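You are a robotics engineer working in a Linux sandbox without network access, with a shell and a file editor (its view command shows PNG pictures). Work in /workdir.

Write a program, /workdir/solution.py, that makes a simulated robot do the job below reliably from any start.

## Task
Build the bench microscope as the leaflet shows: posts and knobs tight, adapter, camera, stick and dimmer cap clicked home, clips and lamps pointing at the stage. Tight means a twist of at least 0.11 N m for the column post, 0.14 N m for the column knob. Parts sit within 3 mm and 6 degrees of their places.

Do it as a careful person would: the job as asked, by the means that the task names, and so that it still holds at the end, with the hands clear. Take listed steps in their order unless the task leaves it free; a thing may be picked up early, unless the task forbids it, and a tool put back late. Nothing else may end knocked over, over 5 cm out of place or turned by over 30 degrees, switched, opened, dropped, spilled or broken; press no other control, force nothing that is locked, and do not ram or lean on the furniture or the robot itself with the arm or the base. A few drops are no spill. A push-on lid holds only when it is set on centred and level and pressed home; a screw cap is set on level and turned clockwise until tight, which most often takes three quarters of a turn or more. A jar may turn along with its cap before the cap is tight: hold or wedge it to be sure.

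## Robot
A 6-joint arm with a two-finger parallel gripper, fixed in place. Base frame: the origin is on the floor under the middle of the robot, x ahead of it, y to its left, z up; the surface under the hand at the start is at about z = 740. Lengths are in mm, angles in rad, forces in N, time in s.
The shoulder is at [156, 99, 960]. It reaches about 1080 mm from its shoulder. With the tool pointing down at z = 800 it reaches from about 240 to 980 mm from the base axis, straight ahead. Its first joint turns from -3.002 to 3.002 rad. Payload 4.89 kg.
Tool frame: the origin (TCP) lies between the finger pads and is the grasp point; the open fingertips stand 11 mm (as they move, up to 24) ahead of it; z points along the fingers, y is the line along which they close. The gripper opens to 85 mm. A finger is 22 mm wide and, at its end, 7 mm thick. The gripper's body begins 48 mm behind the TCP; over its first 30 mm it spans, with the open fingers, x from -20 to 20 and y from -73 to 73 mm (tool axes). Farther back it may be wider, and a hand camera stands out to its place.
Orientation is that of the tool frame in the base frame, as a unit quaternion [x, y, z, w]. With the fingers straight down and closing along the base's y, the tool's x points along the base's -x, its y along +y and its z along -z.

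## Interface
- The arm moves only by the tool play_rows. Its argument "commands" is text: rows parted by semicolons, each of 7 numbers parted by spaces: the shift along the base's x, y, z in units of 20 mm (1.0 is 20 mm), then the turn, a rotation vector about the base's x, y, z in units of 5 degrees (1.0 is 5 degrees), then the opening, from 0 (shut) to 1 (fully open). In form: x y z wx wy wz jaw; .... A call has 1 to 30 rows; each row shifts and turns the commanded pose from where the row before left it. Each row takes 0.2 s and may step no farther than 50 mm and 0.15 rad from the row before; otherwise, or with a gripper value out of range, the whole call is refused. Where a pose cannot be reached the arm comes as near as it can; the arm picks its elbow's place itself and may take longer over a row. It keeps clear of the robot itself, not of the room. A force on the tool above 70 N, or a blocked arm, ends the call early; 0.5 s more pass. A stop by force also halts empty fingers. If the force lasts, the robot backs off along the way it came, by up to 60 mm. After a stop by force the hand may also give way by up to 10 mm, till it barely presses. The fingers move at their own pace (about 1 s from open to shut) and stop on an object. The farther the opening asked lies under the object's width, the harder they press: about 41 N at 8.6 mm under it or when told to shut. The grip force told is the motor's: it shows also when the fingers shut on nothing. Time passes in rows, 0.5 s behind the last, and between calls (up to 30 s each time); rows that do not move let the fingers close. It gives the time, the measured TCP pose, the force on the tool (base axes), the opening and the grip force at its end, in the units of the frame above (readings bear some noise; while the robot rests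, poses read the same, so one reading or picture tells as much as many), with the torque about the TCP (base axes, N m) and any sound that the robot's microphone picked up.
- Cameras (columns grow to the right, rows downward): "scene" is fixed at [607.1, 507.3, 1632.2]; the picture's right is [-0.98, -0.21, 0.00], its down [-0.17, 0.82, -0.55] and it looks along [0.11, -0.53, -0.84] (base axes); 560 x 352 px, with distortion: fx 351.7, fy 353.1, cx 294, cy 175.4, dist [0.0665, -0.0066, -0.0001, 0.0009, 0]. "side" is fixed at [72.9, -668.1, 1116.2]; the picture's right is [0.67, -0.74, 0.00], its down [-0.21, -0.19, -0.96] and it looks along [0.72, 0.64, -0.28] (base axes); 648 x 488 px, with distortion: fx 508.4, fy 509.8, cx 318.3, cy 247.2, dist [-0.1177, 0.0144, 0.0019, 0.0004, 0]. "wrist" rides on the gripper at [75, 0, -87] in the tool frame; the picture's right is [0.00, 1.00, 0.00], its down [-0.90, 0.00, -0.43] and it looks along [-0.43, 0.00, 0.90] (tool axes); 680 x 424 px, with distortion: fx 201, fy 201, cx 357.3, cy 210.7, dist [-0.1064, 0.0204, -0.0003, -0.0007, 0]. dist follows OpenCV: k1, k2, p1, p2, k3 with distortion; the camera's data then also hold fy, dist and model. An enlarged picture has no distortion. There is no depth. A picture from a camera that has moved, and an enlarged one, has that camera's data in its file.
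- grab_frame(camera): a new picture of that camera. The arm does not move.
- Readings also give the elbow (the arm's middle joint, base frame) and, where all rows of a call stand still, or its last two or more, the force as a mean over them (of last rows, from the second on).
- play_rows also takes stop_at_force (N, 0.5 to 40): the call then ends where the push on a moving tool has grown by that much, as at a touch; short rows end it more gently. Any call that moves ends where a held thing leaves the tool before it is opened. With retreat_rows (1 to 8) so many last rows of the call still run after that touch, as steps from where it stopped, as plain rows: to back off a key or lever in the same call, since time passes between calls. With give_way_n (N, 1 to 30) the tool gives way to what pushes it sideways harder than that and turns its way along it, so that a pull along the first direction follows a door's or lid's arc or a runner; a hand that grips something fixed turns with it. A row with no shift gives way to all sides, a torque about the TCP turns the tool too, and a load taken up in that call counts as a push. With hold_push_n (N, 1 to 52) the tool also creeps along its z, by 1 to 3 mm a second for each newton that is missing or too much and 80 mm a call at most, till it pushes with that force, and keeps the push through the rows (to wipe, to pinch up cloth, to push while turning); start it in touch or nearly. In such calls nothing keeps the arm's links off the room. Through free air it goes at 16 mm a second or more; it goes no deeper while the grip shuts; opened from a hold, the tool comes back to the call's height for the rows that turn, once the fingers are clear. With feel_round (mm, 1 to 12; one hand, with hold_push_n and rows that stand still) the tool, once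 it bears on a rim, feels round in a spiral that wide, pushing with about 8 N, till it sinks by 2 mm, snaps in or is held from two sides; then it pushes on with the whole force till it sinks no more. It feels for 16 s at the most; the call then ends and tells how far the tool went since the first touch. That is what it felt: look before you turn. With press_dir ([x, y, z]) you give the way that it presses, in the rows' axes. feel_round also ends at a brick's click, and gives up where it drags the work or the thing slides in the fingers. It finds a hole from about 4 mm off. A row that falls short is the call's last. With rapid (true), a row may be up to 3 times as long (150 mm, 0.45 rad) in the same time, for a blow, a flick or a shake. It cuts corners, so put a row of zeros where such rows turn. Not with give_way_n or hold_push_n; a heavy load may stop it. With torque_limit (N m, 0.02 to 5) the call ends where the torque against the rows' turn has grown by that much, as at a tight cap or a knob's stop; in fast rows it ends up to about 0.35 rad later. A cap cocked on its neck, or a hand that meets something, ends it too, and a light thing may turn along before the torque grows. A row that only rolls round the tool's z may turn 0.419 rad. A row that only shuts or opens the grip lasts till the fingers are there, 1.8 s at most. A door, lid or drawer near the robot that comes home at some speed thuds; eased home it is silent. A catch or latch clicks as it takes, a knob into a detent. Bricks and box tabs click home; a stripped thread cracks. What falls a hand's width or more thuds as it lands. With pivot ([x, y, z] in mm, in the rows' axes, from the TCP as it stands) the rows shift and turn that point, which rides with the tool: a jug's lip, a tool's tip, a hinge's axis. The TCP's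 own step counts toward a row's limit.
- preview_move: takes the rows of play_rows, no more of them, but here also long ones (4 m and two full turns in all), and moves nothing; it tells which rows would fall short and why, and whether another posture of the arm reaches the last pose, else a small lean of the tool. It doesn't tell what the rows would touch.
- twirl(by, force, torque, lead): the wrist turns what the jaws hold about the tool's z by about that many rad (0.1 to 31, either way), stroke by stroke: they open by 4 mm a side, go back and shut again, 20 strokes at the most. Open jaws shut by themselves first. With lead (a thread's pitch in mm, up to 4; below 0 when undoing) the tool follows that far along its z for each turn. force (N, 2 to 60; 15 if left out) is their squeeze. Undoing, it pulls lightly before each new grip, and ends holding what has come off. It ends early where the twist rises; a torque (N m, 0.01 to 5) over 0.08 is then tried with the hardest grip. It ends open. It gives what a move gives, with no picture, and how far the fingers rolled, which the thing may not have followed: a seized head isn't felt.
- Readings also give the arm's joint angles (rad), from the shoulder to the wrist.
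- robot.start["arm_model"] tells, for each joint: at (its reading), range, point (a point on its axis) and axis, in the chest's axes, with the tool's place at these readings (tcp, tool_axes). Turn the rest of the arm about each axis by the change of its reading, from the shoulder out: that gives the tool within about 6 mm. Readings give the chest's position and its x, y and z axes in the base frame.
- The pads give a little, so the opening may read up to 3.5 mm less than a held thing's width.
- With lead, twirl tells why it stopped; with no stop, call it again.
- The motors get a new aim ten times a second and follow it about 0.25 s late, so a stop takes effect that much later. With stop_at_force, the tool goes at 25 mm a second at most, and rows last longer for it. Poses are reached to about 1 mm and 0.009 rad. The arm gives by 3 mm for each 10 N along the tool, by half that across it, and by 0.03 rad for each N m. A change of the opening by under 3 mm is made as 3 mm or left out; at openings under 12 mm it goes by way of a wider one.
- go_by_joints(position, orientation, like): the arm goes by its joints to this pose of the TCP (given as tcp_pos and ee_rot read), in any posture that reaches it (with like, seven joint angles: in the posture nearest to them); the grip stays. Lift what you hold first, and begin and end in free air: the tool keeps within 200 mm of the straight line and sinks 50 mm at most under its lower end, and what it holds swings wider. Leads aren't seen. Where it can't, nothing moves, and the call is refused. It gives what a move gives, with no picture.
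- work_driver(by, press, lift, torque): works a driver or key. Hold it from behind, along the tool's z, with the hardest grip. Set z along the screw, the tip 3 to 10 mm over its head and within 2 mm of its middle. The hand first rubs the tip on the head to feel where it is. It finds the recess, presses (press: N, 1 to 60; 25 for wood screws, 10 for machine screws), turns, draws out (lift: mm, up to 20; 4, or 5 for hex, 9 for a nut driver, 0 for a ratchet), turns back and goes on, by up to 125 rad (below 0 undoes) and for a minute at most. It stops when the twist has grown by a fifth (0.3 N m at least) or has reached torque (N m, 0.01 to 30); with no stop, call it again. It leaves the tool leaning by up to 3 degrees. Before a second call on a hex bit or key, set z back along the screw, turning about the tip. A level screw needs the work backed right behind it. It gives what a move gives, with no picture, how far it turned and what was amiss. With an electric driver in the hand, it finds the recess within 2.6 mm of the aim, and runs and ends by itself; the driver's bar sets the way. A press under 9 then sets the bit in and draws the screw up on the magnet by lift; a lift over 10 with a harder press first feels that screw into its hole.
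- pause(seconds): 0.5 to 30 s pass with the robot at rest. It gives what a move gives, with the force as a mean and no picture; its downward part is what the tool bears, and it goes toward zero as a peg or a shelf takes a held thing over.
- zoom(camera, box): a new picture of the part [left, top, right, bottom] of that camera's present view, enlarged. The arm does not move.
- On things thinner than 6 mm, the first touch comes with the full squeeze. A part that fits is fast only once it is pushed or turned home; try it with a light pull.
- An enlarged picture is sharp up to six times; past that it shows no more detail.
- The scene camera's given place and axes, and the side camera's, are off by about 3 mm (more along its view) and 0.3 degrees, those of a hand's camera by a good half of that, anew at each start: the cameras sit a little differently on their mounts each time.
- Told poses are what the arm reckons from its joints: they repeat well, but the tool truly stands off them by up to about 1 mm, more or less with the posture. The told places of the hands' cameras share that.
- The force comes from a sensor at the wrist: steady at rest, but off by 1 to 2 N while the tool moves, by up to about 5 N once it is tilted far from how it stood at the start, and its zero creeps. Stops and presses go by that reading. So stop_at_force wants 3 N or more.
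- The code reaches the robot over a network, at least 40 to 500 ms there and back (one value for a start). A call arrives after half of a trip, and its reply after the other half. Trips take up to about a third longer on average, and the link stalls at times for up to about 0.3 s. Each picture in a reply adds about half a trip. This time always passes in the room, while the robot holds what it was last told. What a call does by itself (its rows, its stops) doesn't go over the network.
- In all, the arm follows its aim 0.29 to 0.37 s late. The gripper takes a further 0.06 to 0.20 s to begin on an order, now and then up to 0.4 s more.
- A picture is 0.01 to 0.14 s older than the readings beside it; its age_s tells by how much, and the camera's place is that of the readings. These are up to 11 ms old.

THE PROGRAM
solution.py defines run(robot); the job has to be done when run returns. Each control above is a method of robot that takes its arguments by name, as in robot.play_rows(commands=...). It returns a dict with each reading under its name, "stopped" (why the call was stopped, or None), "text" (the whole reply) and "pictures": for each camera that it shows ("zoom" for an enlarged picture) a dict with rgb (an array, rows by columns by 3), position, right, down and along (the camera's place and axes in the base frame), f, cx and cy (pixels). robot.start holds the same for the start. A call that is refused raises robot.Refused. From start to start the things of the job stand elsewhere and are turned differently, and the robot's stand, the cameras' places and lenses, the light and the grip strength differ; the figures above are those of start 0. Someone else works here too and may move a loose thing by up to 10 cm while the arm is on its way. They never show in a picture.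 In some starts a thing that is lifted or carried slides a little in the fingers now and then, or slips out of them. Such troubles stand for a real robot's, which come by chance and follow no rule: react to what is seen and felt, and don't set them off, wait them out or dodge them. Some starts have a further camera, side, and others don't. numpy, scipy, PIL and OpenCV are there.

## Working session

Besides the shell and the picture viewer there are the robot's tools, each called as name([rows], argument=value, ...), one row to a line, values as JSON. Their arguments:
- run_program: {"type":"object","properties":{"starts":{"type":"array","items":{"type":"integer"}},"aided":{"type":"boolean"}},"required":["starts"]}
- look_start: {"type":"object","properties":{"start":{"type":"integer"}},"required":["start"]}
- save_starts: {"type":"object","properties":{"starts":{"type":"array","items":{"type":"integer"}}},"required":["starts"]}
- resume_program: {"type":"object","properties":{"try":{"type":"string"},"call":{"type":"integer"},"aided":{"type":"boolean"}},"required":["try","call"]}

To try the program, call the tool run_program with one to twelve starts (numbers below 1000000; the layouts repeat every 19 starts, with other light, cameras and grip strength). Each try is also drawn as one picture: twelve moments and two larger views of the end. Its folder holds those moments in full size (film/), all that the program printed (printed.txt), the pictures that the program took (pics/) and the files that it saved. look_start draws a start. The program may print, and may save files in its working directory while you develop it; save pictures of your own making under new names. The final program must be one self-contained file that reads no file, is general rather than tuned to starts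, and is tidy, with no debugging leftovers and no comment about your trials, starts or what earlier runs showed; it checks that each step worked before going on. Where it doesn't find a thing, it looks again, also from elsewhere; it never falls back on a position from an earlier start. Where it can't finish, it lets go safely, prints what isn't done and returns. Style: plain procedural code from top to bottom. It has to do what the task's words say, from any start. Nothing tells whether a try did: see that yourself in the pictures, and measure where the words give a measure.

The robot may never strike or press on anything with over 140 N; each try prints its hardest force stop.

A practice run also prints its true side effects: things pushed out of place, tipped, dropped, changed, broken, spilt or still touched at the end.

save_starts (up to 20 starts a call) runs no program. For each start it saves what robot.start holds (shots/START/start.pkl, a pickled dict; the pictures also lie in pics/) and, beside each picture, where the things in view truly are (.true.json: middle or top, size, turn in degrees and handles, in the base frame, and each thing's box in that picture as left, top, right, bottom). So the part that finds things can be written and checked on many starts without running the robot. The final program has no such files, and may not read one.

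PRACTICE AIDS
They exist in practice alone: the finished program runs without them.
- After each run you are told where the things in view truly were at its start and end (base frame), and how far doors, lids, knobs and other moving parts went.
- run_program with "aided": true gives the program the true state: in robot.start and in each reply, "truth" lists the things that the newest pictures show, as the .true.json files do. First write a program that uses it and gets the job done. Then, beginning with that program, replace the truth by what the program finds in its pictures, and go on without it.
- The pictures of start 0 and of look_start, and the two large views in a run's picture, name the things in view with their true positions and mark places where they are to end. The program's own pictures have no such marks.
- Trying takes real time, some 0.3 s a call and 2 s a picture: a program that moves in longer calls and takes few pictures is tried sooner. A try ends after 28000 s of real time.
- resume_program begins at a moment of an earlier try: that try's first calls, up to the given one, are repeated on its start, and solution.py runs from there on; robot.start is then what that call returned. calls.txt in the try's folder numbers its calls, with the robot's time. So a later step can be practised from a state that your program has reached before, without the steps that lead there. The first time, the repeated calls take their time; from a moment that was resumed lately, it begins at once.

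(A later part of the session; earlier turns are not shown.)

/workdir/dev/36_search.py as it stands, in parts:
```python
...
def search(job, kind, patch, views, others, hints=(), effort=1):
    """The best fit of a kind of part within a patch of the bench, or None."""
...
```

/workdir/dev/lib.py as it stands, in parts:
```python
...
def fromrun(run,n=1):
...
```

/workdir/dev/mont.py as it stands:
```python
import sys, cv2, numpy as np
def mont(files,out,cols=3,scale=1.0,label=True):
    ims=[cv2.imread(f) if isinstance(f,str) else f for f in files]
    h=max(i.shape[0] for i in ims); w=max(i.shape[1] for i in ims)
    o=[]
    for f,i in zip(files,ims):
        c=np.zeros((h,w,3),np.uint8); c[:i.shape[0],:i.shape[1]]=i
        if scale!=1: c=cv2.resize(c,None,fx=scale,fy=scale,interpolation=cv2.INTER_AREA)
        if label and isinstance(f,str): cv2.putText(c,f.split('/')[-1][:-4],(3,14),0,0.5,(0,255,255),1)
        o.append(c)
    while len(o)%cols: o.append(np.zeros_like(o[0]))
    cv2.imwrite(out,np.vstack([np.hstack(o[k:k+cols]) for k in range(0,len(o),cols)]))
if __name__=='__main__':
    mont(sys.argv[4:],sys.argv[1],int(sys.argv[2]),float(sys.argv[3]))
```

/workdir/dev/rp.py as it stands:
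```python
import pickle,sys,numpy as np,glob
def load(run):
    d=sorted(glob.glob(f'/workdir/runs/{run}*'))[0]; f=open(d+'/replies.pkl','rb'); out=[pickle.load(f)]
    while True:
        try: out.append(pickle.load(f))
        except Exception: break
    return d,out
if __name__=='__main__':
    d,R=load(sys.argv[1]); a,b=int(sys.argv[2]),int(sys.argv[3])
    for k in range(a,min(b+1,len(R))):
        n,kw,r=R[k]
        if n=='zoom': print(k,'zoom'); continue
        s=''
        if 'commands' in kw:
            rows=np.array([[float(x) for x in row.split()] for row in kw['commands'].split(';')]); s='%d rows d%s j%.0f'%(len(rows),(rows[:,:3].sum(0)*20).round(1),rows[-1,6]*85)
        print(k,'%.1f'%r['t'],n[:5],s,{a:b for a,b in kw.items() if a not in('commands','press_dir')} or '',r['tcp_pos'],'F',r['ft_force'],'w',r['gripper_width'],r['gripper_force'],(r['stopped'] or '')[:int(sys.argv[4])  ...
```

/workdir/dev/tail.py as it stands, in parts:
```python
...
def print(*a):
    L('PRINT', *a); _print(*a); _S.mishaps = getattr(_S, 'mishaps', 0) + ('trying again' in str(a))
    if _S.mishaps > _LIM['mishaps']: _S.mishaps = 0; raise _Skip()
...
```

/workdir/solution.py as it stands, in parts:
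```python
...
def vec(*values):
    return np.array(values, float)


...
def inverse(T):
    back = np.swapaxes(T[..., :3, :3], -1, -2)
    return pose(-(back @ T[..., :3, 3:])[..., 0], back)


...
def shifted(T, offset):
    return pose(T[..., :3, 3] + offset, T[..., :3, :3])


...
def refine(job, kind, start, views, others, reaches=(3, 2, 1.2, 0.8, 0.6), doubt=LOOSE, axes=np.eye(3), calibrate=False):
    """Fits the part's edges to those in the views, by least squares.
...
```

```bash
cd /workdir/dev; cat 35_vision.py 36_search.py
```

```text
# ---------------------------------------------------------------- matching parts to pictures

SIDES = directions(140)
EDGE_SAMPLES, SKIN_SAMPLES = 40, 16
LOOSE, LEVEL = vec(10, 10, 10, 20, 20, 20), vec(10, 10, 10, 1, 1, 20)


def camera_pose(picture):
    u, _, vt = np.linalg.svd(np.stack([picture['right'], picture['down'], picture['along']], 1))
    return pose(picture['position'], u @ vt)


def view_of(job, picture):
    told = camera_pose(picture)
    return Record(told=told, pose=told @ job.mount_error, f=picture['f'], centre=vec(picture['cx'], picture['cy']),
                  image=cv2.GaussianBlur(picture['rgb'], (0, 0), 0.8), size=vec(*picture['rgb'].shape[1::-1]),
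                  hand=Record(kind=Record(solids=gripper(round(job.width))[:7]), pose=job.tool), edges=None)


def project(view, points):
    """Pixel coordinates, and pixels per mm, of points in the base frame."""
    seen = apply(inverse(view.pose), points)
    scale = view.f / np.maximum(seen[..., 2], 5)
    return seen[..., :2] * scale[..., None] + view.centre, scale


def in_picture(view, pixels, border=0):
    return np.all((pixels > border) & (pixels < view.size - 2 - border), -1)


def frames(view, points, radius):
    """Whether balls of a radius round the points reach into the picture."""
    pixels, scale = project(view, points)
    return in_picture(view, pixels, -radius * scale[..., None])


def colour_table(mat):
    """How well each of 32 x 32 x 32 colours fits each stuff, given the colour of the mat."""
    cube = np.stack(np.meshgrid(*[np.arange(4, 256, 8, dtype=np.float32)] * 3, indexing='ij'), -1).reshape(-1, 3)
    table = np.zeros((len(STUFFS), len(cube)), np.float32)
    for row, (tints, dim, bright) in zip(table, COLOURS.values()):
        for tint in tints:
            for light in np.geomspace(dim, bright, 16):
                expected = np.minimum(mat * tint * light, 252)
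                tolerance = 0.025 + 0.1 * math.log(max(tint) / min(tint)) + 3 / (expected.mean() + 25)
                ratio = np.log((cube + 25) / (expected + 25).astype(np.float32))
                level = ratio.mean(1)
                misfit = np.sum((ratio - level[:, None]) ** 2, 1) / tolerance ** 2 + (level / 0.12) ** 2
                np.maximum(row, np.exp(-0.5 * misfit), out=row)
    table[STUFFS.index('any')] = 0.5
    return np.minimum(1.3 * table, 1)


def find_edges(view):
    """Makes a view's half-size maps of colours and of the distances to sharp edges of each direction."""
    soft = np.log(view.image.astype(np.float32) + 25) * 1000
    dx, dy = cv2.Sobel(soft, cv2.CV_32F, 1, 0), cv2.Sobel(soft, cv2.CV_32F, 0, 1)
    edges = cv2.Canny(dx.astype(np.int16), dy.astype(np.int16), 110, 240, L2gradient=True)
    slope = np.sqrt(np.max(dx * dx + dy * dy, 2))
    edges[slope < 4.0 * cv2.medianBlur((slope / 4).clip(0, 255).astype(np.uint8), 11) + 80] = 0
    _, chain, stats, _ = cv2.connectedComponentsWithStats(edges)
    rows, cols = np.nonzero((edges > 0) & (stats[chain, cv2.CC_STAT_AREA] > 6))
    dx, dy = dx[rows, cols], dy[rows, cols]
    along = np.arctan2(dx, -dy)[np.arange(len(rows)), np.argmax(dx * dx + dy * dy, 1)] * 8 / math.pi
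    small = (view.image[::2, ::2] >> 3).astype(np.uint16)
    view.colours = small[..., 0] << 10 | small[..., 1] << 5 | small[..., 2]
    view.edges = np.empty((8, *view.colours.shape), np.uint8)
    for k in range(8):
        blank = np.ones(view.colours.shape, np.uint8)
        alike = np.abs(wrapped(along - k, 8)) < 1
        blank[rows[alike] // 2, cols[alike] // 2] = 0
        view.edges[k] = 4 * np.minimum(cv2.distanceTransform(blank, cv2.DIST_L2, 3), 63)


def prepare(view, things, under=()):
    """Maps what things cover in a view, and the distance to edges that neither they nor what lies under them account for."""
    if view.edges is None:
        find_edges(view)
    view.covered, known = np.zeros((2, *view.colours.shape), np.uint8)
    for thing in [view.hand, *things, *under]:
        for body in thing.kind.solids:
            pixels = project(view, apply(thing.pose, body.corners))[0].clip(-9000, 9000)
            hull = cv2.convexHull(np.round(pixels / 2).astype(np.int32))
            cv2.polylines(known, [hull], True, 1, 4)
            if thing not in under:
                cv2.fillConvexPoly(view.covered, hull, 1)
    view.covered[[0, -1]] = view.covered[:, [0, -1]] = 1
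    view.nearest = cv2.distanceTransform((view.edges.min(0) > 0) | view.covered | known, cv2.DIST_L2, 3)


def cells(view, cols, rows):
    """Flat indices of pixels in the half-size maps; what lies outside lands on their covered rim."""
    height, width = view.colours.shape
    return (rows / 2).clip(0, height - 1).astype(np.int32) * width + (cols / 2).clip(0, width - 1).astype(np.int32)


def sight(kind, side, stride):
    """Edge points, points a step along those edges and skin points, as seen from one side; and the skin's stuffs."""
    if (side, stride) not in kind.sights:
        eye = kind.middle + 250 * SIDES[side]
        edges = spread(outline(kind, eye, EDGE_SAMPLES), EDGE_SAMPLES // stride)
        skin = spread(facing(kind, eye, SKIN_SAMPLES), SKIN_SAMPLES // stride)
        points = np.vstack([edges[:, :3], edges[:, :3] + edges[:, 3:6], skin[:, :3]])
        kind.sights[side, stride] = np.vstack([points.T, np.ones(len(points))]).astype(np.float32), skin[:, 6].astype(int)
    return kind.sights[side, stride]


def rate(job, kind, poses, views, slack, stride=1):
    """How well the part fits the prepared views at each pose, from 0 to 1; slack is the misfit allowed."""
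    total, weights, count = np.zeros(len(poses)), np.full(len(poses), 0.4), EDGE_SAMPLES // stride
    middles = apply(poses, kind.middle)
    for view in views:
        inside = np.flatnonzero(frames(view, middles, 0.5 * kind.radius))
        lens = np.array([[view.f, 0, view.centre[0]], [0, view.f, view.centre[1]], [0, 0, 1]]) @ inverse(view.pose)[:3]
        for index in np.array_split(inside, len(inside) // 2000 + 1) if len(inside) else []:
            towards = np.einsum('ki,kij->kj', view.pose[:3, 3] - middles[index], poses[index, :3, :3])
            sides, which = np.unique(np.argmax(towards @ SIDES.T, 1), return_inverse=True)
            points, stuffs = (np.array(column)[which] for column in zip(*[sight(kind, side, stride) for side in sides]))
            cols, rows, depth = np.swapaxes((lens @ poses[index]).astype(np.float32) @ points, 0, 1)
            cols, rows = cols / np.maximum(depth, 5), rows / np.maximum(depth, 5)
            way = np.arctan2(rows[:, count:2 * count] - rows[:, :count], cols[:, count:2 * count] - cols[:, :count])
            edge, skin = cells(view, cols[:, :count], rows[:, :count]), cells(view, cols[:, 2 * count:], rows[:, 2 * count:])
            distance = view.edges.take(((way * (8 / math.pi) + 8.5).astype(np.int32) & 7) * view.colours.size + edge)
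            misfit = distance / (2 * float(slack * view.f) / np.maximum(depth[:, :1], 5) + 2)
            free_edge, free_skin = view.covered.take(edge) == 0, view.covered.take(skin) == 0
            edge_fit = np.where(free_edge, np.exp(-0.5 * misfit ** 2), 0.3).mean(1)
            skin_fit = np.where(free_skin, job.colours[stuffs, view.colours.take(skin)], 0.6).mean(1)
            total[index] += free_edge.mean(1) * edge_fit * (0.25 + 0.75 * skin_fit)
            weights[index] += free_edge.mean(1)
    return total / weights


def climb(job, kind, poses, views, steps, freedom=np.ones(6), axes=np.eye(3)):
    """Improves each pose by random trials of shrinking size; returns the poses, best first, and their ratings."""
    for step in steps:
        moves = job.random.normal(size=(len(poses), 36, 6)) * freedom * step * job.random.uniform(0.3, 1, (36, 1))
        moves[:, 0] = 0
        turns = Rotation.from_rotvec(moves[..., 3:].reshape(-1, 3) @ axes.T * (1.5 / kind.radius)).as_matrix()
        trials = nudged(poses[:, None], moves[..., :3] @ axes.T, turns.reshape(len(poses), 36, 3, 3), kind.middle)
        ratings = rate(job, kind, trials.reshape(-1, 4, 4), views, step).reshape(len(poses), 36)
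        poses, ratings = trials[np.arange(len(poses)), ratings.argmax(1)], ratings.max(1)
    order = np.argsort(-ratings)
    return poses[order], ratings[order]


def nudged(poses, shift, rotation, about):
    """The poses shifted, and turned about a point of the part."""
    turned = rotation @ poses[..., :3, :3]
    return pose(apply(poses, about) + shift - turned @ about, turned)


def nearest_edges(view, pixels, normals, reach):
    """Offsets, along the normals, to the best edges within reach (pixels), and how clear those are."""
    step = max(0.5, reach / 10)
    offsets = np.arange(-math.ceil(reach / step) - 2, math.ceil(reach / step) + 3) * step
    lines = pixels[:, None] + offsets[:, None] * normals[:, None]
    profile = sum(cv2.remap(view.image, (lines + side * normals[:, None, ::-1] * (1, -1)).astype(np.float32), None,
                            cv2.INTER_LINEAR).astype(np.float32) for side in (-1.5, 0, 1.5)) / 3
    slope = np.linalg.norm(profile[:, 2:] - profile[:, :-2], axis=2) / (profile.mean((1, 2))[:, None] + 30)
    before, here, after = slope[:, :-2], slope[:, 1:-1], slope[:, 2:]
    clear = np.where((here >= before) & (here > after), here ** 2 / (here ** 2 + (0.1 * step) ** 2), 0)
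    best = np.arange(len(pixels)), np.argmax(clear * np.exp(-(offsets[2:-2] / reach) ** 2), 1)
    between = 0.5 * (before - after)[best] / np.minimum((before - 2 * here + after)[best], -1e-9)
    return offsets[2:-2][best[1]] + step * between.clip(-1, 1), clear[best]


def in_sight(view, points, others):
    """Which points show in the view, with neither the hand nor other things before them."""
    shows = in_picture(view, project(view, points)[0], 4)
    for other in [view.hand, *others]:
        back = inverse(other.pose)
        shows[shows] = ~hidden(other.kind.solids, apply(back, points[shows]), apply(back, view.pose[:3, 3]),
                               0.8 if other is view.hand else -0.4)
    return shows


def refine(job, kind, start, views, others, reaches=(3, 2, 1.2, 0.8, 0.6), doubt=LOOSE, axes=np.eye(3), calibrate=False):
    """Fits the part's edges to those in the views, by least squares.

    doubt tells how far (mm, degrees) the pose may differ from the start along the axes. Each view may
    shift a little, as the arm's readings do. With calibrate the camera's seat on the hand is fitted too.
    """
    views = [view for view in views if frames(view, apply(start, kind.middle), 0.7 * kind.radius)]
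    place, state = start, np.zeros(12 + 3 * len(views))
    prior = np.diag(np.r_[doubt[:3], np.radians(doubt[3:]), vec(4, 4, 6, 0.01, 0.01, 0.01) * (1 if calibrate else 1e-4),
                          np.full(3 * len(views), 0.35)] ** -2)
    prior[:3, :3], prior[3:6, 3:6] = axes @ prior[:3, :3] @ axes.T, axes @ prior[3:6, 3:6] @ axes.T
    others = [other for other in others if may_hide(other, kind, start, views)]
    for number, reach in enumerate(reaches):
        if number % 2 == 0:
            samples = [outline(kind, apply(inverse(place), view.pose[:3, 3]), 130) for view in views]
            shown = [in_sight(view, apply(place, rows[:, :3]), others) for view, rows in zip(views, samples)]
        rows = []
        for k, view in enumerate(views):
            if shown[k].sum() > 5:
                slopes, misses, clear, sigma = edge_equations(view, kind, place, samples[k][shown[k]], reach,
                                                              state[6:12], state[12 + 3 * k:15 + 3 * k])
                block_row = np.zeros((len(misses), len(state)))
                block_row[:, :12], block_row[:, 12 + 3 * k:15 + 3 * k] = slopes, -slopes[:, :3]
                rows.append((block_row, misses, clear, sigma))
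        if not rows:
            return Record(kind=kind, pose=start, edges=0.0, colour=0.0, quality=0.0, shown=0.0)
        slopes, misses, clear, sigma = (np.concatenate(column) for column in zip(*rows))
        change = np.zeros(len(state))
        for _ in range(4):
            weight = 0.15 * clear / sigma ** 2 / (1 + ((misses - slopes @ change) / (0.3 * reach + sigma)) ** 2) ** 2
            change = np.linalg.solve(slopes.T @ (slopes * weight[:, None]) + prior, slopes.T @ (weight * misses) - prior @ state)
        state += change
        place = nudged(place, change[:3], Rotation.from_rotvec(change[3:6]).as_matrix(), kind.middle)
    edges = np.mean(clear * np.exp(-0.5 * ((misses - slopes @ change) / (1.3 * sigma)) ** 2))
    colour = colour_fit(job, kind, place, views, others)
    return Record(kind=kind, pose=place, edges=edges, colour=colour, quality=edges * (0.25 + 0.75 * colour),
                  shown=sum(s.mean() for s in shown if len(s)),
                  mount_change=pose(state[6:9], Rotation.from_rotvec(state[9:12]).as_matrix()))


def edge_equations(view, kind, place, samples, reach, mount_change, shift):
    """For edge samples: how their images move with part and camera, and how far off the edges are (mm)."""
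    camera = shifted(view.pose @ pose(mount_change[:3], Rotation.from_rotvec(mount_change[3:]).as_matrix()), shift)
    points = apply(place, samples[:, :3])
    seen = apply(inverse(camera), points)
    way = samples[:, 3:6] @ place[:3, :3].T @ camera[:3, :3]
    flat, scale = seen[:, :2] / seen[:, 2:], view.f / seen[:, 2]
    normals = unit(way[:, :2] - flat * way[:, 2:])[:, ::-1] * (1, -1)
    offsets, clear = nearest_edges(view, flat * view.f + view.centre, normals, max(2, reach * scale.mean()))
    across = np.column_stack([normals, -np.sum(normals * flat, 1)])
    outward = across @ camera[:3, :3].T
    slopes = np.hstack([outward, np.cross(points - apply(place, kind.middle), outward), -across, -np.cross(seen, across)])
    return slopes, offsets / scale, clear, 0.15 + 0.4 / scale


def may_hide(other, kind, place, views):
    """Whether another thing lies near enough to a line of sight on the part to hide some of it."""
    target, between = apply(place, kind.middle), apply(other.pose, other.kind.middle)
    ways = unit(np.reshape([view.pose[:3, 3] for view in views], (-1, 3)) - target)
    nearest = target + np.maximum(ways @ (between - target), 0)[:, None] * ways
    return np.any(np.linalg.norm(nearest - between, axis=1) < kind.radius + other.kind.radius)


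def colour_fit(job, kind, place, views, others):
    fits = [np.zeros(1)]
    for view in views:
        skin = facing(kind, apply(inverse(place), view.pose[:3, 3]), 40, 0.25)
        skin = skin[in_sight(view, apply(place, skin[:, :3]), others) & (skin[:, 6] != STUFFS.index('any'))]
        cols, rows = np.round(project(view, apply(place, skin[:, :3]))[0]).astype(int).T
        fits.append(job.colours[skin[:, 6].astype(int), (view.image[rows, cols] >> 3) @ np.array([1024, 32, 1])])
    return np.concatenate(fits).mean()


# ---------------------------------------------------------------- searching for parts

def ground(job, points):
    """The height of table, mat or base plate under each point."""
    height = np.full(points.shape[:-1], float(job.table))
    for slab in job.slabs:
        local = (points[..., :2] - slab.pose[:2, 3]) @ slab.pose[:2, :2]
        height[np.all(np.abs(local) < slab.kind.corners[:, :2].max(0), -1)] = slab.pose[2, 3]
    return height


def middle_of(thing):
    return apply(thing.pose, thing.kind.middle)


def grid(middle, half_x, half_y, spacing):
    xs, ys = np.meshgrid(np.arange(-half_x, half_x + 0.1, spacing), np.arange(-half_y, half_y + 0.1, spacing), indexing='ij')
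    return np.stack([xs.ravel(), ys.ravel(), np.zeros(xs.size)], 1) + middle


def resting(kind, down, step=15):
    """The rotations of a part that lies with the given direction down."""
    period = kind.period if abs(down[2]) > 0.999 else 360
    return turn(Z, np.arange(0, max(period, 1), step)) @ rotation_onto(down, -Z)


def promise(job, key, points, views):
    """How well the prepared views agree that a solid is at each point: its colour there, and an edge nearby."""
    total, count = np.zeros(len(points)), np.full(len(points), 0.5)
    left, reach = np.arange(len(points)), np.median(np.ptp(key.corners, axis=0)) / 2 + 2
    for view in views:
        pixels, scale = project(view, points[left])
        index = cells(view, *pixels.T)
        free = view.covered.ravel()[index] == 0
        edged = view.nearest.ravel()[index] < reach * scale / 2
        total[left] += free * edged * job.colours[STUFFS.index(key.stuff), view.colours.ravel()[index]]
        count[left] += free
        left = left[count[left] - 2 * total[left] < 2.5]
    return total / count


def distinct(kind, poses, apart, limit):
    """The first poses that differ from one another by some mm."""
    marks = kind.middle + kind.radius * np.array([Z, -Z, X] if kind.period == 360 else [Z, -Z])
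    marks, kept = apply(poses, marks), []
    left = np.arange(len(poses))
    while len(left) and len(kept) < limit:
        kept.append(left[0])
        left = left[np.linalg.norm(marks[left] - marks[left[0]], axis=2).max(1) > apart]
    return poses[kept]


def first_guesses(job, kind, patch, views, effort):
    """Poses at which a part would rest within a patch (middle, half sizes) and roughly match the views."""
    spacing = np.clip(kind.radius / 12, 2.5, 6)
    keys, guesses = grid(*patch, spacing), []
    levels = ground(job, keys)
    for down, perch in [(-Z, perch) for perch in kind.perches] + [(down, 0) for down in kind.rests[1:]]:
        rotations = resting(kind, down)
        keys[:, 2] = levels + perch + np.max((kind.corners - kind.key.middle) @ down)
        fit = promise(job, kind.key, keys, views)
        seeds = np.argsort(-fit)[:min(np.sum(fit > 0.5 - 0.05 * effort), 20000 * effort // len(rotations))]
        poses = pose(keys[seeds, None] - rotations @ kind.key.middle, rotations).reshape(-1, 4, 4)
        for stride, kept in ((4, 2000 * effort), (1, 600 * effort)):
            poses = poses[np.argsort(-rate(job, kind, poses, views, 1.2 * spacing, stride))[:kept]]
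        poses = distinct(kind, poses, 0.4 * kind.radius, 4 + 4 * effort)
        if len(poses):
            guesses.extend(climb(job, kind, poses, views, (spacing, 2), vec(1, 1, 0.3, 0.1, 0.1, 1))[0])
    return guesses


def look_alikes(kind, place):
    """The poses that are easily mistaken for this one."""
    turns = [turn(X, 180)] + [turn(Z, 90), turn(Y, 180)] * (kind.period > 0) + [turn(Z, 180)] * (kind.period == 360)
    return np.array([place @ pose(about - rotation @ about, rotation)
                     for rotation in turns for about in (kind.key.middle, kind.middle)])


def strewn_fits(job, kind, poses, views, others, reach=5, swing=14):
    """The best fits from starts that are strewn, by some mm and degrees, round the given poses."""
    moves = job.random.normal(size=(6000, 6))
    turns = Rotation.from_rotvec(moves[:, 3:] * swing, degrees=True).as_matrix()
    poses = nudged(job.random.choice(poses, len(moves)), moves[:, :3] * reach * (1, 1, 0.5), turns, kind.middle)
    poses = distinct(kind, poses[np.argsort(-rate(job, kind, poses, views, 3))[:300]], 0.15 * kind.radius, 16)
    poses = climb(job, kind, poses, views, (3, 2.5, 2, 1.5, 1))[0]
    return [refine(job, kind, place, views, others) for place in distinct(kind, poses, 3, 4)]


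def search(job, kind, patch, views, others, hints=(), effort=1):
    """The best fit of a kind of part within a patch of the bench, or None."""
    under = job.slabs[:1] + [other for other in others if not other.kind.grips and kind.key.stuff not in ('cream', 'metal', 'grey')]
    for view in views:
        prepare(view, [other for other in others if other not in under], under)
    fits = [refine(job, kind, hint, views, others, doubt=doubt) for hint in hints for doubt in (LOOSE, LEVEL)]
    guesses = [] if any(belief(job, fit, others) > 0.55 for fit in fits) else first_guesses(job, kind, patch, views, effort)
    if guesses:
        poses, ratings = climb(job, kind, np.array(guesses), views, (2.5, 2))
        poses, ratings = climb(job, kind, poses[:12 + 4 * effort], views, (2, 1.5, 1))
        fits += [refine(job, kind, place, views, others) for place in distinct(kind, poses[ratings > 0.7 * ratings[0]], 4, 6)]
    if job.step and kind is job.step.kind and np.all(np.abs(goal_of(job, job.step)[:2, 3] - patch[0][:2]) < patch[1:]):
        poses = goal_poses(job, job.step).poses
        home = poses[np.argmax(rate(job, kind, poses, views, 2))]
        fits += [refine(job, kind, home, views, others, doubt=doubt) for doubt in (LOOSE, LEVEL)]
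        if max(belief(job, fit, others) for fit in fits) < 0.55:
            heights = np.outer(np.linspace(0, job.step.mouth + 2, 7), Z)
            fits += strewn_fits(job, kind, shifted(poses[:, None], heights).reshape(-1, 4, 4), views, others)
    best = max(fits, key=lambda fit: belief(job, fit, others), default=None)
    if best is None or belief(job, best, others) == 0:
        return None
    poses, ratings = climb(job, kind, look_alikes(kind, best.pose), views, (1.5, 1))
    close = ratings > 0.75 * rate(job, kind, best.pose[None], views, 1)
    fits = [best] + [refine(job, kind, place, views, others) for place in poses[close][:4]]
    best = max(fits, key=lambda fit: belief(job, fit, others))
    best.belief = belief(job, best, others)
    return best


def belief(job, fit, others):
    """A fit's quality, lessened if little of it was seen, if it does not rest on anything or if it has misled before."""
    misled = sum(old.kind is fit.kind and np.linalg.norm(middle_of(old) - middle_of(fit)) < 10 for old in job.mirages)
    for step in job.steps:
        if step.kind is fit.kind and (step is job.step or step.done and step.part not in others):
            aside, up, tilt, _ = misfit(job, step, fit.pose)
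            if aside < 12 and -4 < up < step.mouth + 6 and tilt < 40:
                return fit.quality * min(fit.shown / 0.5, 1) * (1 if engaged(job, step, fit.pose) else 0.8 * 0.85 ** misled)
    corners = apply(fit.pose, fit.kind.corners)
    height = np.min(corners[:, 2] - ground(job, corners))
    if fit.shown < 0.7 or height < -9 or any(overlap(fit, other) for other in others):
        return 0
    footing = max(math.exp(-0.5 * ((height - perch) / 2.5) ** 2) for perch in fit.kind.perches)
    return fit.quality * (0.65 + 0.35 * footing) * fit.shown / (fit.shown + 0.25) * 0.7 ** misled


def overlap(a, b):
    if np.linalg.norm(middle_of(a) - middle_of(b)) > a.kind.radius + b.kind.radius:
        return False
    depth = depth_outside(b.kind.solids, apply(inverse(b.pose) @ a.pose, a.kind.skin[::5, :3]))
    return np.mean(depth < 0.5) > 0.3
```

```bash
cd /workdir/dev; cat 40_arm.py build.sh; ./build.sh; python -m pyflakes /workdir/solution.py 2>&1 | head; awk 'length>140' /workdir/solution.py | wc -l; awk 'length>120' /workdir/solution.py | wc -l
```

```text
# ---------------------------------------------------------------- the arm

def read_arm(start):
    """Link lengths and joint ranges of the six-joint arm."""
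    model = start['arm_model']
    points = np.array(model['point'])[[0, 1, 3, 4, 5, 6]] + start['chest position']
    tcp = np.array(model['tcp']) + start['chest position']
    across, along = np.array(model['axis'][1]), np.array(model['axis'][6])
    flat = np.eye(3) - np.outer(across, across)
    forward = -np.array(model['axis'][5])
    return Record(origin=vec(*points[0, :2], points[1, 2]), side=(points[4] - points[0]) @ across,
                  upper=np.linalg.norm(flat @ (points[2] - points[1])),
                  fore=np.linalg.norm(flat @ (points[3] - points[2])),
                  wrist=(points[5] - points[4]) @ forward, hand=(tcp - points[4]) @ along,
                  ranges=np.array(model['range'])[[0, 1, 3, 4, 5, 6]])


def joints_for(arm, tools):
    """Joint angles for tool poses, elbow up, and whether they are comfortably within reach."""
    centre = tools[..., :3, 3] - arm.hand * tools[..., :3, 2] - arm.origin
    span = np.maximum(np.linalg.norm(centre[..., :2], axis=-1), arm.side + 1)
    pan = np.arctan2(centre[..., 1], centre[..., 0]) - np.arcsin(arm.side / span)
    rest = turn(Z, -np.degrees(pan)) @ tools[..., :3, :3] @ DOWN
    pitch = np.arctan2(rest[..., 0, 2], rest[..., 2, 2])
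    swing = np.arcsin(np.clip(rest[..., 1, 2], -1, 1))
    roll = -np.arctan2(rest[..., 1, 0], rest[..., 1, 1])
    out = np.sqrt(span ** 2 - arm.side ** 2) - arm.wrist * np.cos(pitch)
    up = centre[..., 2] + arm.wrist * np.sin(pitch)
    elbow = np.arccos(np.clip((out ** 2 + up ** 2 - arm.upper ** 2 - arm.fore ** 2) / (2 * arm.upper * arm.fore), -1, 1))
    lift = np.arctan2(out, up) - np.arctan2(arm.fore * np.sin(elbow), arm.upper + arm.fore * np.cos(elbow))
    joints = np.stack([pan, lift, elbow, lift + elbow - pitch, swing + math.pi / 2, roll], -1)
    in_range = np.all((joints > arm.ranges[:, 0] + 0.1) & (joints < arm.ranges[:, 1] - 0.1), -1)
    off_stand = (out * np.cos(pan) > 200) | ((out > 190) & (up > 0))
    return joints, in_range & off_stand & (elbow > 0.3) & (np.abs(swing) < 0.97) & (np.abs(pitch) < 1.3)


def arm_points(arm, joints):
    """Elbow, both wrist joints, the wrist's centre and the tool's pose."""
    pan, lift, elbow, bend, swing, roll = np.degrees(np.moveaxis(joints, -1, 0))
    plane = turn(Z, pan)
    wrist = plane @ turn(Y, lift + elbow - bend)
    rotation = wrist @ turn(X, 90 - swing) @ DOWN @ turn(Z, roll)
    a = arm.origin + arm.upper * (plane @ turn(Y, lift))[..., 2]
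    b = a + arm.fore * (plane @ turn(Y, lift + elbow))[..., 2]
    c = b + arm.side * plane[..., 1]
    d = c + arm.wrist * wrist[..., 0]
    return a, b, c, d, pose(d + arm.hand * rotation[..., 2], rotation)


#!/bin/bash
cd /workdir/dev; cat [0-9][0-9]_*.py > /workdir/solution.py
[ "$1" = dev ] && cat tail.py >> /workdir/solution.py
[ -n "$2" ] && cat $2 >> /workdir/solution.py
python -m py_compile /workdir/solution.py && rm -rf /workdir/__pycache__; wc -l /workdir/solution.py
2002 /workdir/solution.py
python3.13: No module named pyflakes
3
70
```

```bash
cd /workdir/dev; export OMP_NUM_THREADS=1 OPENBLAS_NUM_THREADS=1; cat > e.py <<'E'
from lib import *
for run in sorted(glob.glob('/workdir/runs/03[56]_start*'))[::int(1)]:
    job=fromrun(run.split('/')[-1]); k=job.kit
    off=refine(job, job.kinds['cleaning kit'], shifted(job.slabs[0].pose,vec(30,-45,-8)), job.views, [], (8, 5, 3, 2), vec(8, 8, 0.01, 0.01, 0.01, 1))
    m=refine(job,job.kinds['mat'],job.slabs[0].pose,job.views,[job.base],(4,2,1),vec(20,20,0.01,0.01,0.01,3))
    print(run[-6:],'kit %.2f'%k.edges,(inverse(job.slabs[0].pose)@k.pose)[:3,3].round(1),'elsewhere %.2f'%off.edges,'mat %.2f'%m.edges,job.rel(m.pose))
E
python e.py; python - <<'E'
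import ast,re
s=open('/workdir/solution.py').read(); t=ast.parse(s)
for n in t.body:
    names=[n.name] if isinstance(n,(ast.FunctionDef,ast.ClassDef)) else [x.id for a in getattr(n,'targets',[]) for x in ast.walk(a) if isinstance(x,ast.Name)]
    for a in names:
        if len(re.findall(r'\b'+a+r'\b',s))<2: print('unused',a)
for f in t.body:
    if isinstance(f,ast.FunctionDef):
        st={x.id for x in ast.walk(f) if isinstance(x,ast.Name) and isinstance(x.ctx,ast.Store)}|{a.arg for a in f.args.args}
        ld={x.id for x in ast.walk(f) if isinstance(x,ast.Name) and isinstance(x.ctx,ast.Load)}
        if st-ld-{'_'}: print(f.name,st-ld-{'_'})
for i,l in enumerate(s.split('\n')):
    if len(l)>132: print(i+1,len(l),l[:60])
E
```

```text
tart88 kit 0.36 [ 0.5  0.9 -8. ] elsewhere 0.07 mat 0.59 (14.3 -0.1 -18.0 t0.0 y0)
tart89 kit 0.36 [-0.5  1.  -8. ] elsewhere 0.10 mat 0.65 (15.6 0.5 -18.0 t0.0 y-0)
tart90 kit 0.40 [ 0.3  1.  -8. ] elsewhere 0.08 mat 0.76 (15.2 0.4 -18.0 t0.0 y0)
tart91 kit 0.33 [ 0.6  0.4 -8. ] elsewhere 0.10 mat 0.74 (14.2 0.4 -18.0 t0.0 y0)
tart92 kit 0.39 [ 0.8  0.6 -8. ] elsewhere 0.07 mat 0.74 (14.3 0.2 -18.0 t0.0 y0)
tart93 kit 0.36 [ 2.7  1.2 -8. ] elsewhere 0.11 mat 0.71 (14.1 -0.7 -18.0 t0.0 y-0)
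tart94 kit 0.38 [-0.2  0.9 -8. ] elsewhere 0.09 mat 0.67 (15.4 -0.1 -18.0 t0.0 y-0)
tart95 kit 0.40 [ 1.4  0.9 -8. ] elsewhere 0.11 mat 0.72 (14.2 0.6 -18.0 t0.0 y0)
tart96 kit 0.40 [ 0.8  0.6 -8. ] elsewhere 0.09 mat 0.72 (14.4 0.5 -18.0 t0.0 y-0)
tart97 kit 0.33 [ 1.1  0.9 -8. ] elsewhere 0.12 mat 0.77 (14.3 0.5 -18.0 t0.0 y-0)
art100 kit 0.38 [ 1.   0.9 -8. ] elsewhere 0.08 mat 0.67 (14.2 -0.2 -18.0 t0.0 y0)
art101 kit 0.38 [ 1.2  0.8 -8. ] elsewhere 0.09 mat 0.65 (14.2 0.4 -18.0 t0.0 y0)
art102 kit 0.33 [ 1.8  0.2 -8. ] elsewhere 0.14 mat 0.62 (14.1 0.0 -18.0 t0.0 y-0)
art103 kit 0.38 [ 0.8  1.1 -8. ] elsewhere 0.10 mat 0.74 (14.3 -0.6 -18.0 t0.0 y0)
art104 kit 0.36 [ 0.7  0.6 -8. ] elsewhere 0.07 mat 0.64 (14.3 -0.1 -18.0 t0.0 y0)
art105 kit 0.40 [ 0.8  0.6 -8. ] elsewhere 0.09 mat 0.75 (14.3 0.7 -18.0 t0.0 y-0)
art106 kit 0.38 [ 1.4  0.8 -8. ] elsewhere 0.10 mat 0.69 (14.3 0.1 -18.0 t0.0 y0)
art107 kit 0.40 [ 0.4  0.9 -8. ] elsewhere 0.09 mat 0.71 (14.4 -0.1 -18.0 t0.0 y-0)
tart98 kit 0.37 [ 1.5  0.5 -8. ] elsewhere 0.08 mat 0.68 (14.3 0.6 -18.0 t0.0 y0)
tart99 kit 0.39 [ 2.3  1.  -8. ] elsewhere 0.11 mat 0.70 (14.4 -0.1 -18.0 t0.0 y-0)
unused run
crowding_table {'kind'}
373 141                               [barrel(58, 20, 32), barrel(44
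378 134                                [barrel(26, 0, 74), ends(74, 
1042 136     points.append(apply(tools @ job.held.grip, job.held.kind
1113 135     if job.held and all(play(job, shifted(start, np.outer([1
1171 137         k = np.argmax(merit - np.linalg.norm(tools[:, :3, 3]
1247 136     pixels = [view.image[tuple(project(view, around[in_sight
1295 140     whole = kind_of([solid(body.stuff, apply(inverse(old) @ 
1442 141     tools, above, fits = place @ grasp @ pose(rotation=turn(
1603 134     return choice_of(pose(spots[:, None, :3] + places, rotat
1713 133     touch = apply(inverse(job.tool) @ places, spread(pinch.t
1731 133     fits = [refine(job, kind, trial, [view], [], (2, 1.2, 0.
1934 156                 plan.target = shifted(place, free_spots(job,
```

```bash
cd /workdir/dev; cat > e.py <<'E'
import glob,re,collections
S=collections.defaultdict(list)
for d in sorted(glob.glob('/workdir/runs/02[0123]_start*')+glob.glob('/workdir/runs/03[56]_start*')):
    L=open(d+'/log.txt').read().split('\n'); name=None; plan=None; ins=None; pend=None
    for l in L:
        m=re.search(r'== STEP \d+ (.*?) cpu',l)
        if m: name=m.group(1)
        m=re.search(r'inspect True \S+ \((\S+) (\S+) (\S+) t(\d+)',l)
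        if m:
            ins=[float(x) for x in m.groups()]
            if pend: S[pend[0]].append(pend[1]+('-moved' if abs(ins[0]-pend[2][0])+abs(ins[1]-pend[2][1])>25 else '')+' '+d[-11:]); pend=None
        m=re.search(r'plan \S+ cost \S+ w(\d+) lean (\d+) open (\d+)',l)
        if m: plan=m.groups()
        key=plan and ins and (name,'w'+plan[0],'up' if ins[3]<10 else 'ly')
        if ' picked ' in l: S[key].append('ok'); last=key
        if 'did not close' in l: pend=(key,'close',ins)
        if 'in the way of the f' in l: pend=(key,'way',ins)
        if 'slipped out' in l: S[last].append('drop '+d[-11:])
for k,v in sorted(S.items(),key=str):
    c=collections.Counter(x.split()[0] for x in v); print(k,dict(c))
E
python e.py
```

```text
('adapter', 'w34', 'up') {'ok': 58, 'close-moved': 2}
('camera', 'w50', 'ly') {'ok': 14, 'drop': 1}
('camera', 'w50', 'up') {'ok': 45}
('column knob', 'w20', 'ly') {'ok': 3}
('column knob', 'w28', 'ly') {'ok': 21}
('column knob', 'w28', 'up') {'ok': 151}
('column post', 'w16', 'up') {'ok': 123, 'drop': 2}
('dimmer cap', 'w22', 'ly') {'ok': 7}
('dimmer cap', 'w22', 'up') {'ok': 54, 'drop': 2, 'close-moved': 3}
('lens arm', 'w32', 'up') {'ok': 61}
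('monitor', 'w12', 'up') {'ok': 66}
('ring light', 'w44', 'ly') {'ok': 1}
('ring light', 'w58', 'ly') {'ok': 19, 'drop': 2}
('ring light', 'w58', 'up') {'ok': 42}
('side lamp', 'w16', 'up') {'ok': 73}
('side lamp', 'w18', 'ly') {'ok': 13}
('side lamp', 'w18', 'up') {'ok': 61}
('side lamp', 'w72', 'ly') {'ok': 3}
('side lamp', 'w8', 'ly') {'way': 2}
('spacer tube', 'w26', 'ly') {'ok': 25}
('spacer tube', 'w26', 'up') {'ok': 103, 'drop': 4}
('stage clip', 'w0', 'ly') {'ok': 14, 'close': 2, 'drop': 1}
('stage clip', 'w10', 'ly') {'ok': 4}
('stage clip', 'w13', 'ly') {'ok': 126, 'close-moved': 2, 'drop': 3, 'way-moved': 1}
('stage clip', 'w13', 'up') {'ok': 20}
('stage clip', 'w31', 'ly') {'ok': 32, 'close-moved': 1, 'drop': 2}
('stage clip', 'w6', 'ly') {'ok': 17, 'close-moved': 2, 'close': 1}
('stage plate', 'w60', 'up') {'ok': 62, 'drop': 2}
('stick', 'w17', 'up') {'ok': 36, 'drop': 1}
('stick', 'w8', 'up') {'ok': 23, 'drop': 1}
('zoom lens', 'w32', 'ly') {'ok': 6}
('zoom lens', 'w42', 'ly') {'ok': 6}
('zoom lens', 'w42', 'up') {'ok': 52}
```

```bash
cd /workdir/dev; cat tail.py; cat ed.py; mkdir -p bak/v036; cp [0-9][0-9]_*.py bak/v036/
```

```text
# ======== development harness ========
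import os, pickle, time, traceback, resource, glob
_T0 = time.time()
_LOG = open('log.txt', 'w'); _S = Record(t=0, job=None, n=0, pics=0)
_print = print
def L(*a): _print('%4.0f c%d p%d' % (_S.t, _S.n, _S.pics), *a, file=_LOG, flush=True)
class _Abort(BaseException): pass
class _Skip(BaseException): pass
_LIM = dict(zip(('real', 'mishaps'), map(float, open('/workdir/dev/limits.txt').read().split())))
def print(*a):
    L('PRINT', *a); _print(*a); _S.mishaps = getattr(_S, 'mishaps', 0) + ('trying again' in str(a))
    if _S.mishaps > _LIM['mishaps']: _S.mishaps = 0; raise _Skip()
def rel(T):
    b = getattr(_S.job, 'base', None); p = T[:3, 3] - (b.pose[:3, 3] if b else 0)
    return '(%.1f %.1f %.1f t%.0f y%.0f)' % (*p, angle_between(T[:3, 2], Z), heading(T[:3, 0]))
class _Proxy:
    def __init__(s, robot): s.robot = robot; s.start = robot.start; s.Refused = robot.Refused; s.f = open('replies.pkl', 'wb'); pickle.dump({k: v for k, v in robot.start.items()}, s.f)
    def __getattr__(s, name):
        def call(**kw):
            if _S.n > 1 and time.time() - _S.t0 > _LIM['real']: raise _Abort('out of real time')
            if _S.n == 1: _S.t0 = time.time()
            r = getattr(s.robot, name)(**kw); _S.t = r.get('t', _S.t); _S.n += 1; _S.pics += name == 'zoom'
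            c = dict(r); c['pictures'] = {k: {a: b for a, b in v.items() if a != 'rgb'} for k, v in r.get('pictures', {}).items()}
            pickle.dump((name, kw, c), s.f); s.f.flush()
            if name != 'zoom' and (r['stopped'] or name == 'twirl' or 'hold_push_n' in kw or r.get('heard')):
                L('   ', name, {k: v for k, v in kw.items() if k not in ('commands', 'press_dir')}, (np.array(r['tcp_pos']) - _S.job.base.pose[:3, 3]).round(1) if hasattr(_S.job, 'base') else r['tcp_pos'], 'F', r['ft_force'], 'w', r['gripper_width'], (r['stopped'] or '')[:90].replace('the force on the tool changed by as much as was asked', 'TOUCH')[:60], [r[k] for k in ('heard', 'fingers rolled', 'the tool went since the first touch') if k in r])
            return r
        return call
def _wrap(name, before=None, after=None):
    f = globals()[name]
    def g(*a, **k):
        x = before(*a, **k) if before else None; t = time.process_time()
        r = f(*a, **k)
        if after: after(r, x, time.process_time() - t, *a, **k)
        return r
    globals()[name] = g
def _save(job):
    _S.k = getattr(_S, 'k', 0) + 1
    pickle.dump(dict(things=[(t.kind.name, t.pose, getattr(t, 'belief', 0)) for t in job.things], slabs=[t.pose for t in job.slabs], mount=job.mount_error, floor=job.floor.astype(np.float16), pics=_S.pics, views=len(job.views)), open('stock%d.pkl' % _S.k, 'wb'))
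_fits = []
_wrap('begin', after=lambda r, *a: setattr(_S, 'job', r))
_wrap('refine', after=lambda r, *a, **k: _fits.append(r) or _fits.__delitem__(slice(0, -8)))
_wrap('find_base', after=lambda r, x, c, job: L('base', r.pose[:3, 3].round(1), '%.2f' % r.belief))
_wrap('calibrate', after=lambda r, x, c, job, *a: L('cal', ['%.2f' % f.edges for f in _fits[-4:]], job.base.pose[:3, 3].round(1), job.mount_error[:3, 3].round(1)))
_wrap('take_stock', after=lambda r, x, c, job, *a: (_save(job), L('STOCK cpu %.0f' % c, ' '.join('%s:%.2f' % (t.kind.name.split()[-1], t.belief) for t in job.things[2:]), 'MISSING', [n for n, k in list(job.kinds.items())[3:] if sum(t.kind is k for t in job.things) < k.count])))
def _state(job, step):
    k = job.steps.index(step)
    pickle.dump(dict(k=k, call=_S.n, things=[(t.kind.name, t.pose, getattr(t, 'belief', 0)) for t in job.things], slabs=[t.pose for t in job.slabs], mount=job.mount_error, floor=job.floor.astype(np.float16), colours=job.colours.astype(np.float16), holders=job.holders,
                     parts=[job.things.index(s.part) if s.done else None for s in job.steps]), open('state%02d.pkl' % (k + 20 * step.done + 20 * os.path.exists('state18.pkl')), 'wb'))
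    L('== STEP', k + 20 * step.done + 20 * os.path.exists('state18.pkl') * step.done, step.kind.name, 'cpu %.0f real %.0f mem %d' % (time.process_time(), time.time() - _T0, resource.getrusage(0).ru_maxrss / 1024))
_complete = complete
def complete(job, step):
    _state(job, step); _S.mishaps = 0
    try: return _complete(job, step)
    except _Skip: L('SKIPPED'); let_go(job); return False
_wrap('inspect', before=lambda job, t, *a: t.pose, after=lambda r, x, c, job, t, *a: L('inspect' if t.kind is job.step.kind else 'support', r, '%.2f' % t.belief, rel(t.pose), 'moved %.1f' % np.linalg.norm(middle_of(t) - apply(x, t.kind.middle)), 'misfit %.1f %.1f %.1f %.1f' % misfit(job, job.step, t.pose) if misfit(job, job.step, t.pose)[0] < 15 and t.kind is job.step.kind else ''))
_wrap('plan_move', after=lambda r, x, c, *a, **k: L('plan %.1fs' % c, r and 'cost %.1f w%d lean %d open %d/%d tilt %.0f/%.0f at %s to %s' % (r.cost, r.hold.grip.width, r.hold.lean, r.opening, r.release, angle_between((r.place @ r.grasp)[:3, 2], -Z), angle_between((r.target @ r.grasp)[:3, 2], -Z), r.grasp[:3, 3].round(1), rel(r.target))))
_wrap('pick', after=lambda r, x, c, job, t, plan: L('picked w %.1f last look q%.2f s%.2f' % (job.width, _fits[-1].quality, _fits[-1].shown), (_fits[-1].pose - plan.place)[:3, 3].round(1), 'err', (t.grip - inverse(plan.grasp))[:3, 3].round(1)))
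_wrap('check_grip', before=lambda job: job.held.grip, after=lambda r, x, c, job: L('grip', 'SLIP' if r else 'ok', 'w %.1f' % job.width, ' '.join('%.2f' % f.quality for f in _fits[-5:]), (apply(job.held.grip, job.held.kind.middle) - apply(x, job.held.kind.middle)).round(1), np.degrees(Rotation.from_matrix(job.held.grip[:3, :3] @ x[:3, :3].T).as_rotvec()).round(1)))
_wrap('sighted', after=lambda r, x, c, job, step, target: L('sighted e%.2f s%.2f' % (_fits[-1].edges, _fits[-1].shown), (r - target)[:3, 3].round(1)))
_wrap('sink', after=lambda r, x, c, job, step, tool: L('sink', r, 'off', (job.tool - tool)[:3, 3].round(1), 'F', job.force))
_wrap('press_home', after=lambda r, x, c, job, step, t: L('pressed', step.fast))
_run = run
def _resume(robot):
    d, k, last = open('/workdir/dev/resume.txt').read().split(); d = '/workdir/runs/' + d
    s = pickle.load(open('%s/state%02d.pkl' % (d, int(k)), 'rb')); now = robot.start
    robot.start = pickle.load(open(d + '/replies.pkl', 'rb')); robot.f.seek(0); robot.f.truncate(); pickle.dump(robot.start, robot.f); job = begin(robot); robot.start = now
    job.things = [Record(kind=job.kinds[n], pose=T, belief=b) for n, T, b in s['things']]; job.base = job.things[0]
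    job.slabs = [Record(kind=job.kinds['mat'], pose=s['slabs'][0]), job.base]; job.mount_error = s['mount']; job.floor = s['floor'].astype(np.float32); job.colours = s['colours'].astype(np.float32)
    job.table = job.base.pose[2, 3] - BASE_OVER_TABLE; job.map_middle = job.base.pose[:2, 3]; job.views = [0]; job.kit = job.things[1]; job.holders = s['holders']
    for step, p in zip(job.steps, s['parts']):
        if p is not None: step.part, step.done, step.fast = job.things[p], True, True
    note(job, robot.pause(seconds=0.5)); job.aim = job.tool; job.jaw = min(job.width, 85); _save(job)
    for step in job.steps[int(k):int(last) + 1]:
        if not complete(job, step): L('FAILED'); break
    let_go(job); print([step.kind.name for step in job.steps if not step.done])
def run(robot):
    try: (_resume if robot.start.get('t', 0) > 1 else _run)(_Proxy(robot))
    except _Abort as x: L('ABORT', x); _print('test cut short:', x)
    except Exception: L(traceback.format_exc()); _print(traceback.format_exc()[-600:])
    L('END cpu %.0f' % time.process_time())
def ed(f,*pairs):
    f='/workdir/dev/'+f; s=open(f).read()
    for a,b in zip(pairs[::2],pairs[1::2]):
        assert s.count(a)==1,(s.count(a),a); s=s.replace(a,b)
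    open(f,'w').write(s)
def fn(f,name,new):
    import re
    f='/workdir/dev/'+f; s=open(f).read(); m=re.search(r'^def %s\(.*?(?=^\S|\Z)'%name,s.replace('\n\n\n','\n \n\n'),re.S|re.M); assert m,name
    a=s.index('def %s('%name) if s.startswith('def %s('%name) else s.index('\ndef %s('%name)+1
    m=re.search(r'\n(?=[^\s)])',s[a:]); b=a+m.start()+1 if m else len(s)
    tail='\n\n' if s[:b].endswith('\n\n\n') else ''
    open(f,'w').write(s[:a]+(new.strip('\n')+'\n'+tail if new else '')+s[b:])
```

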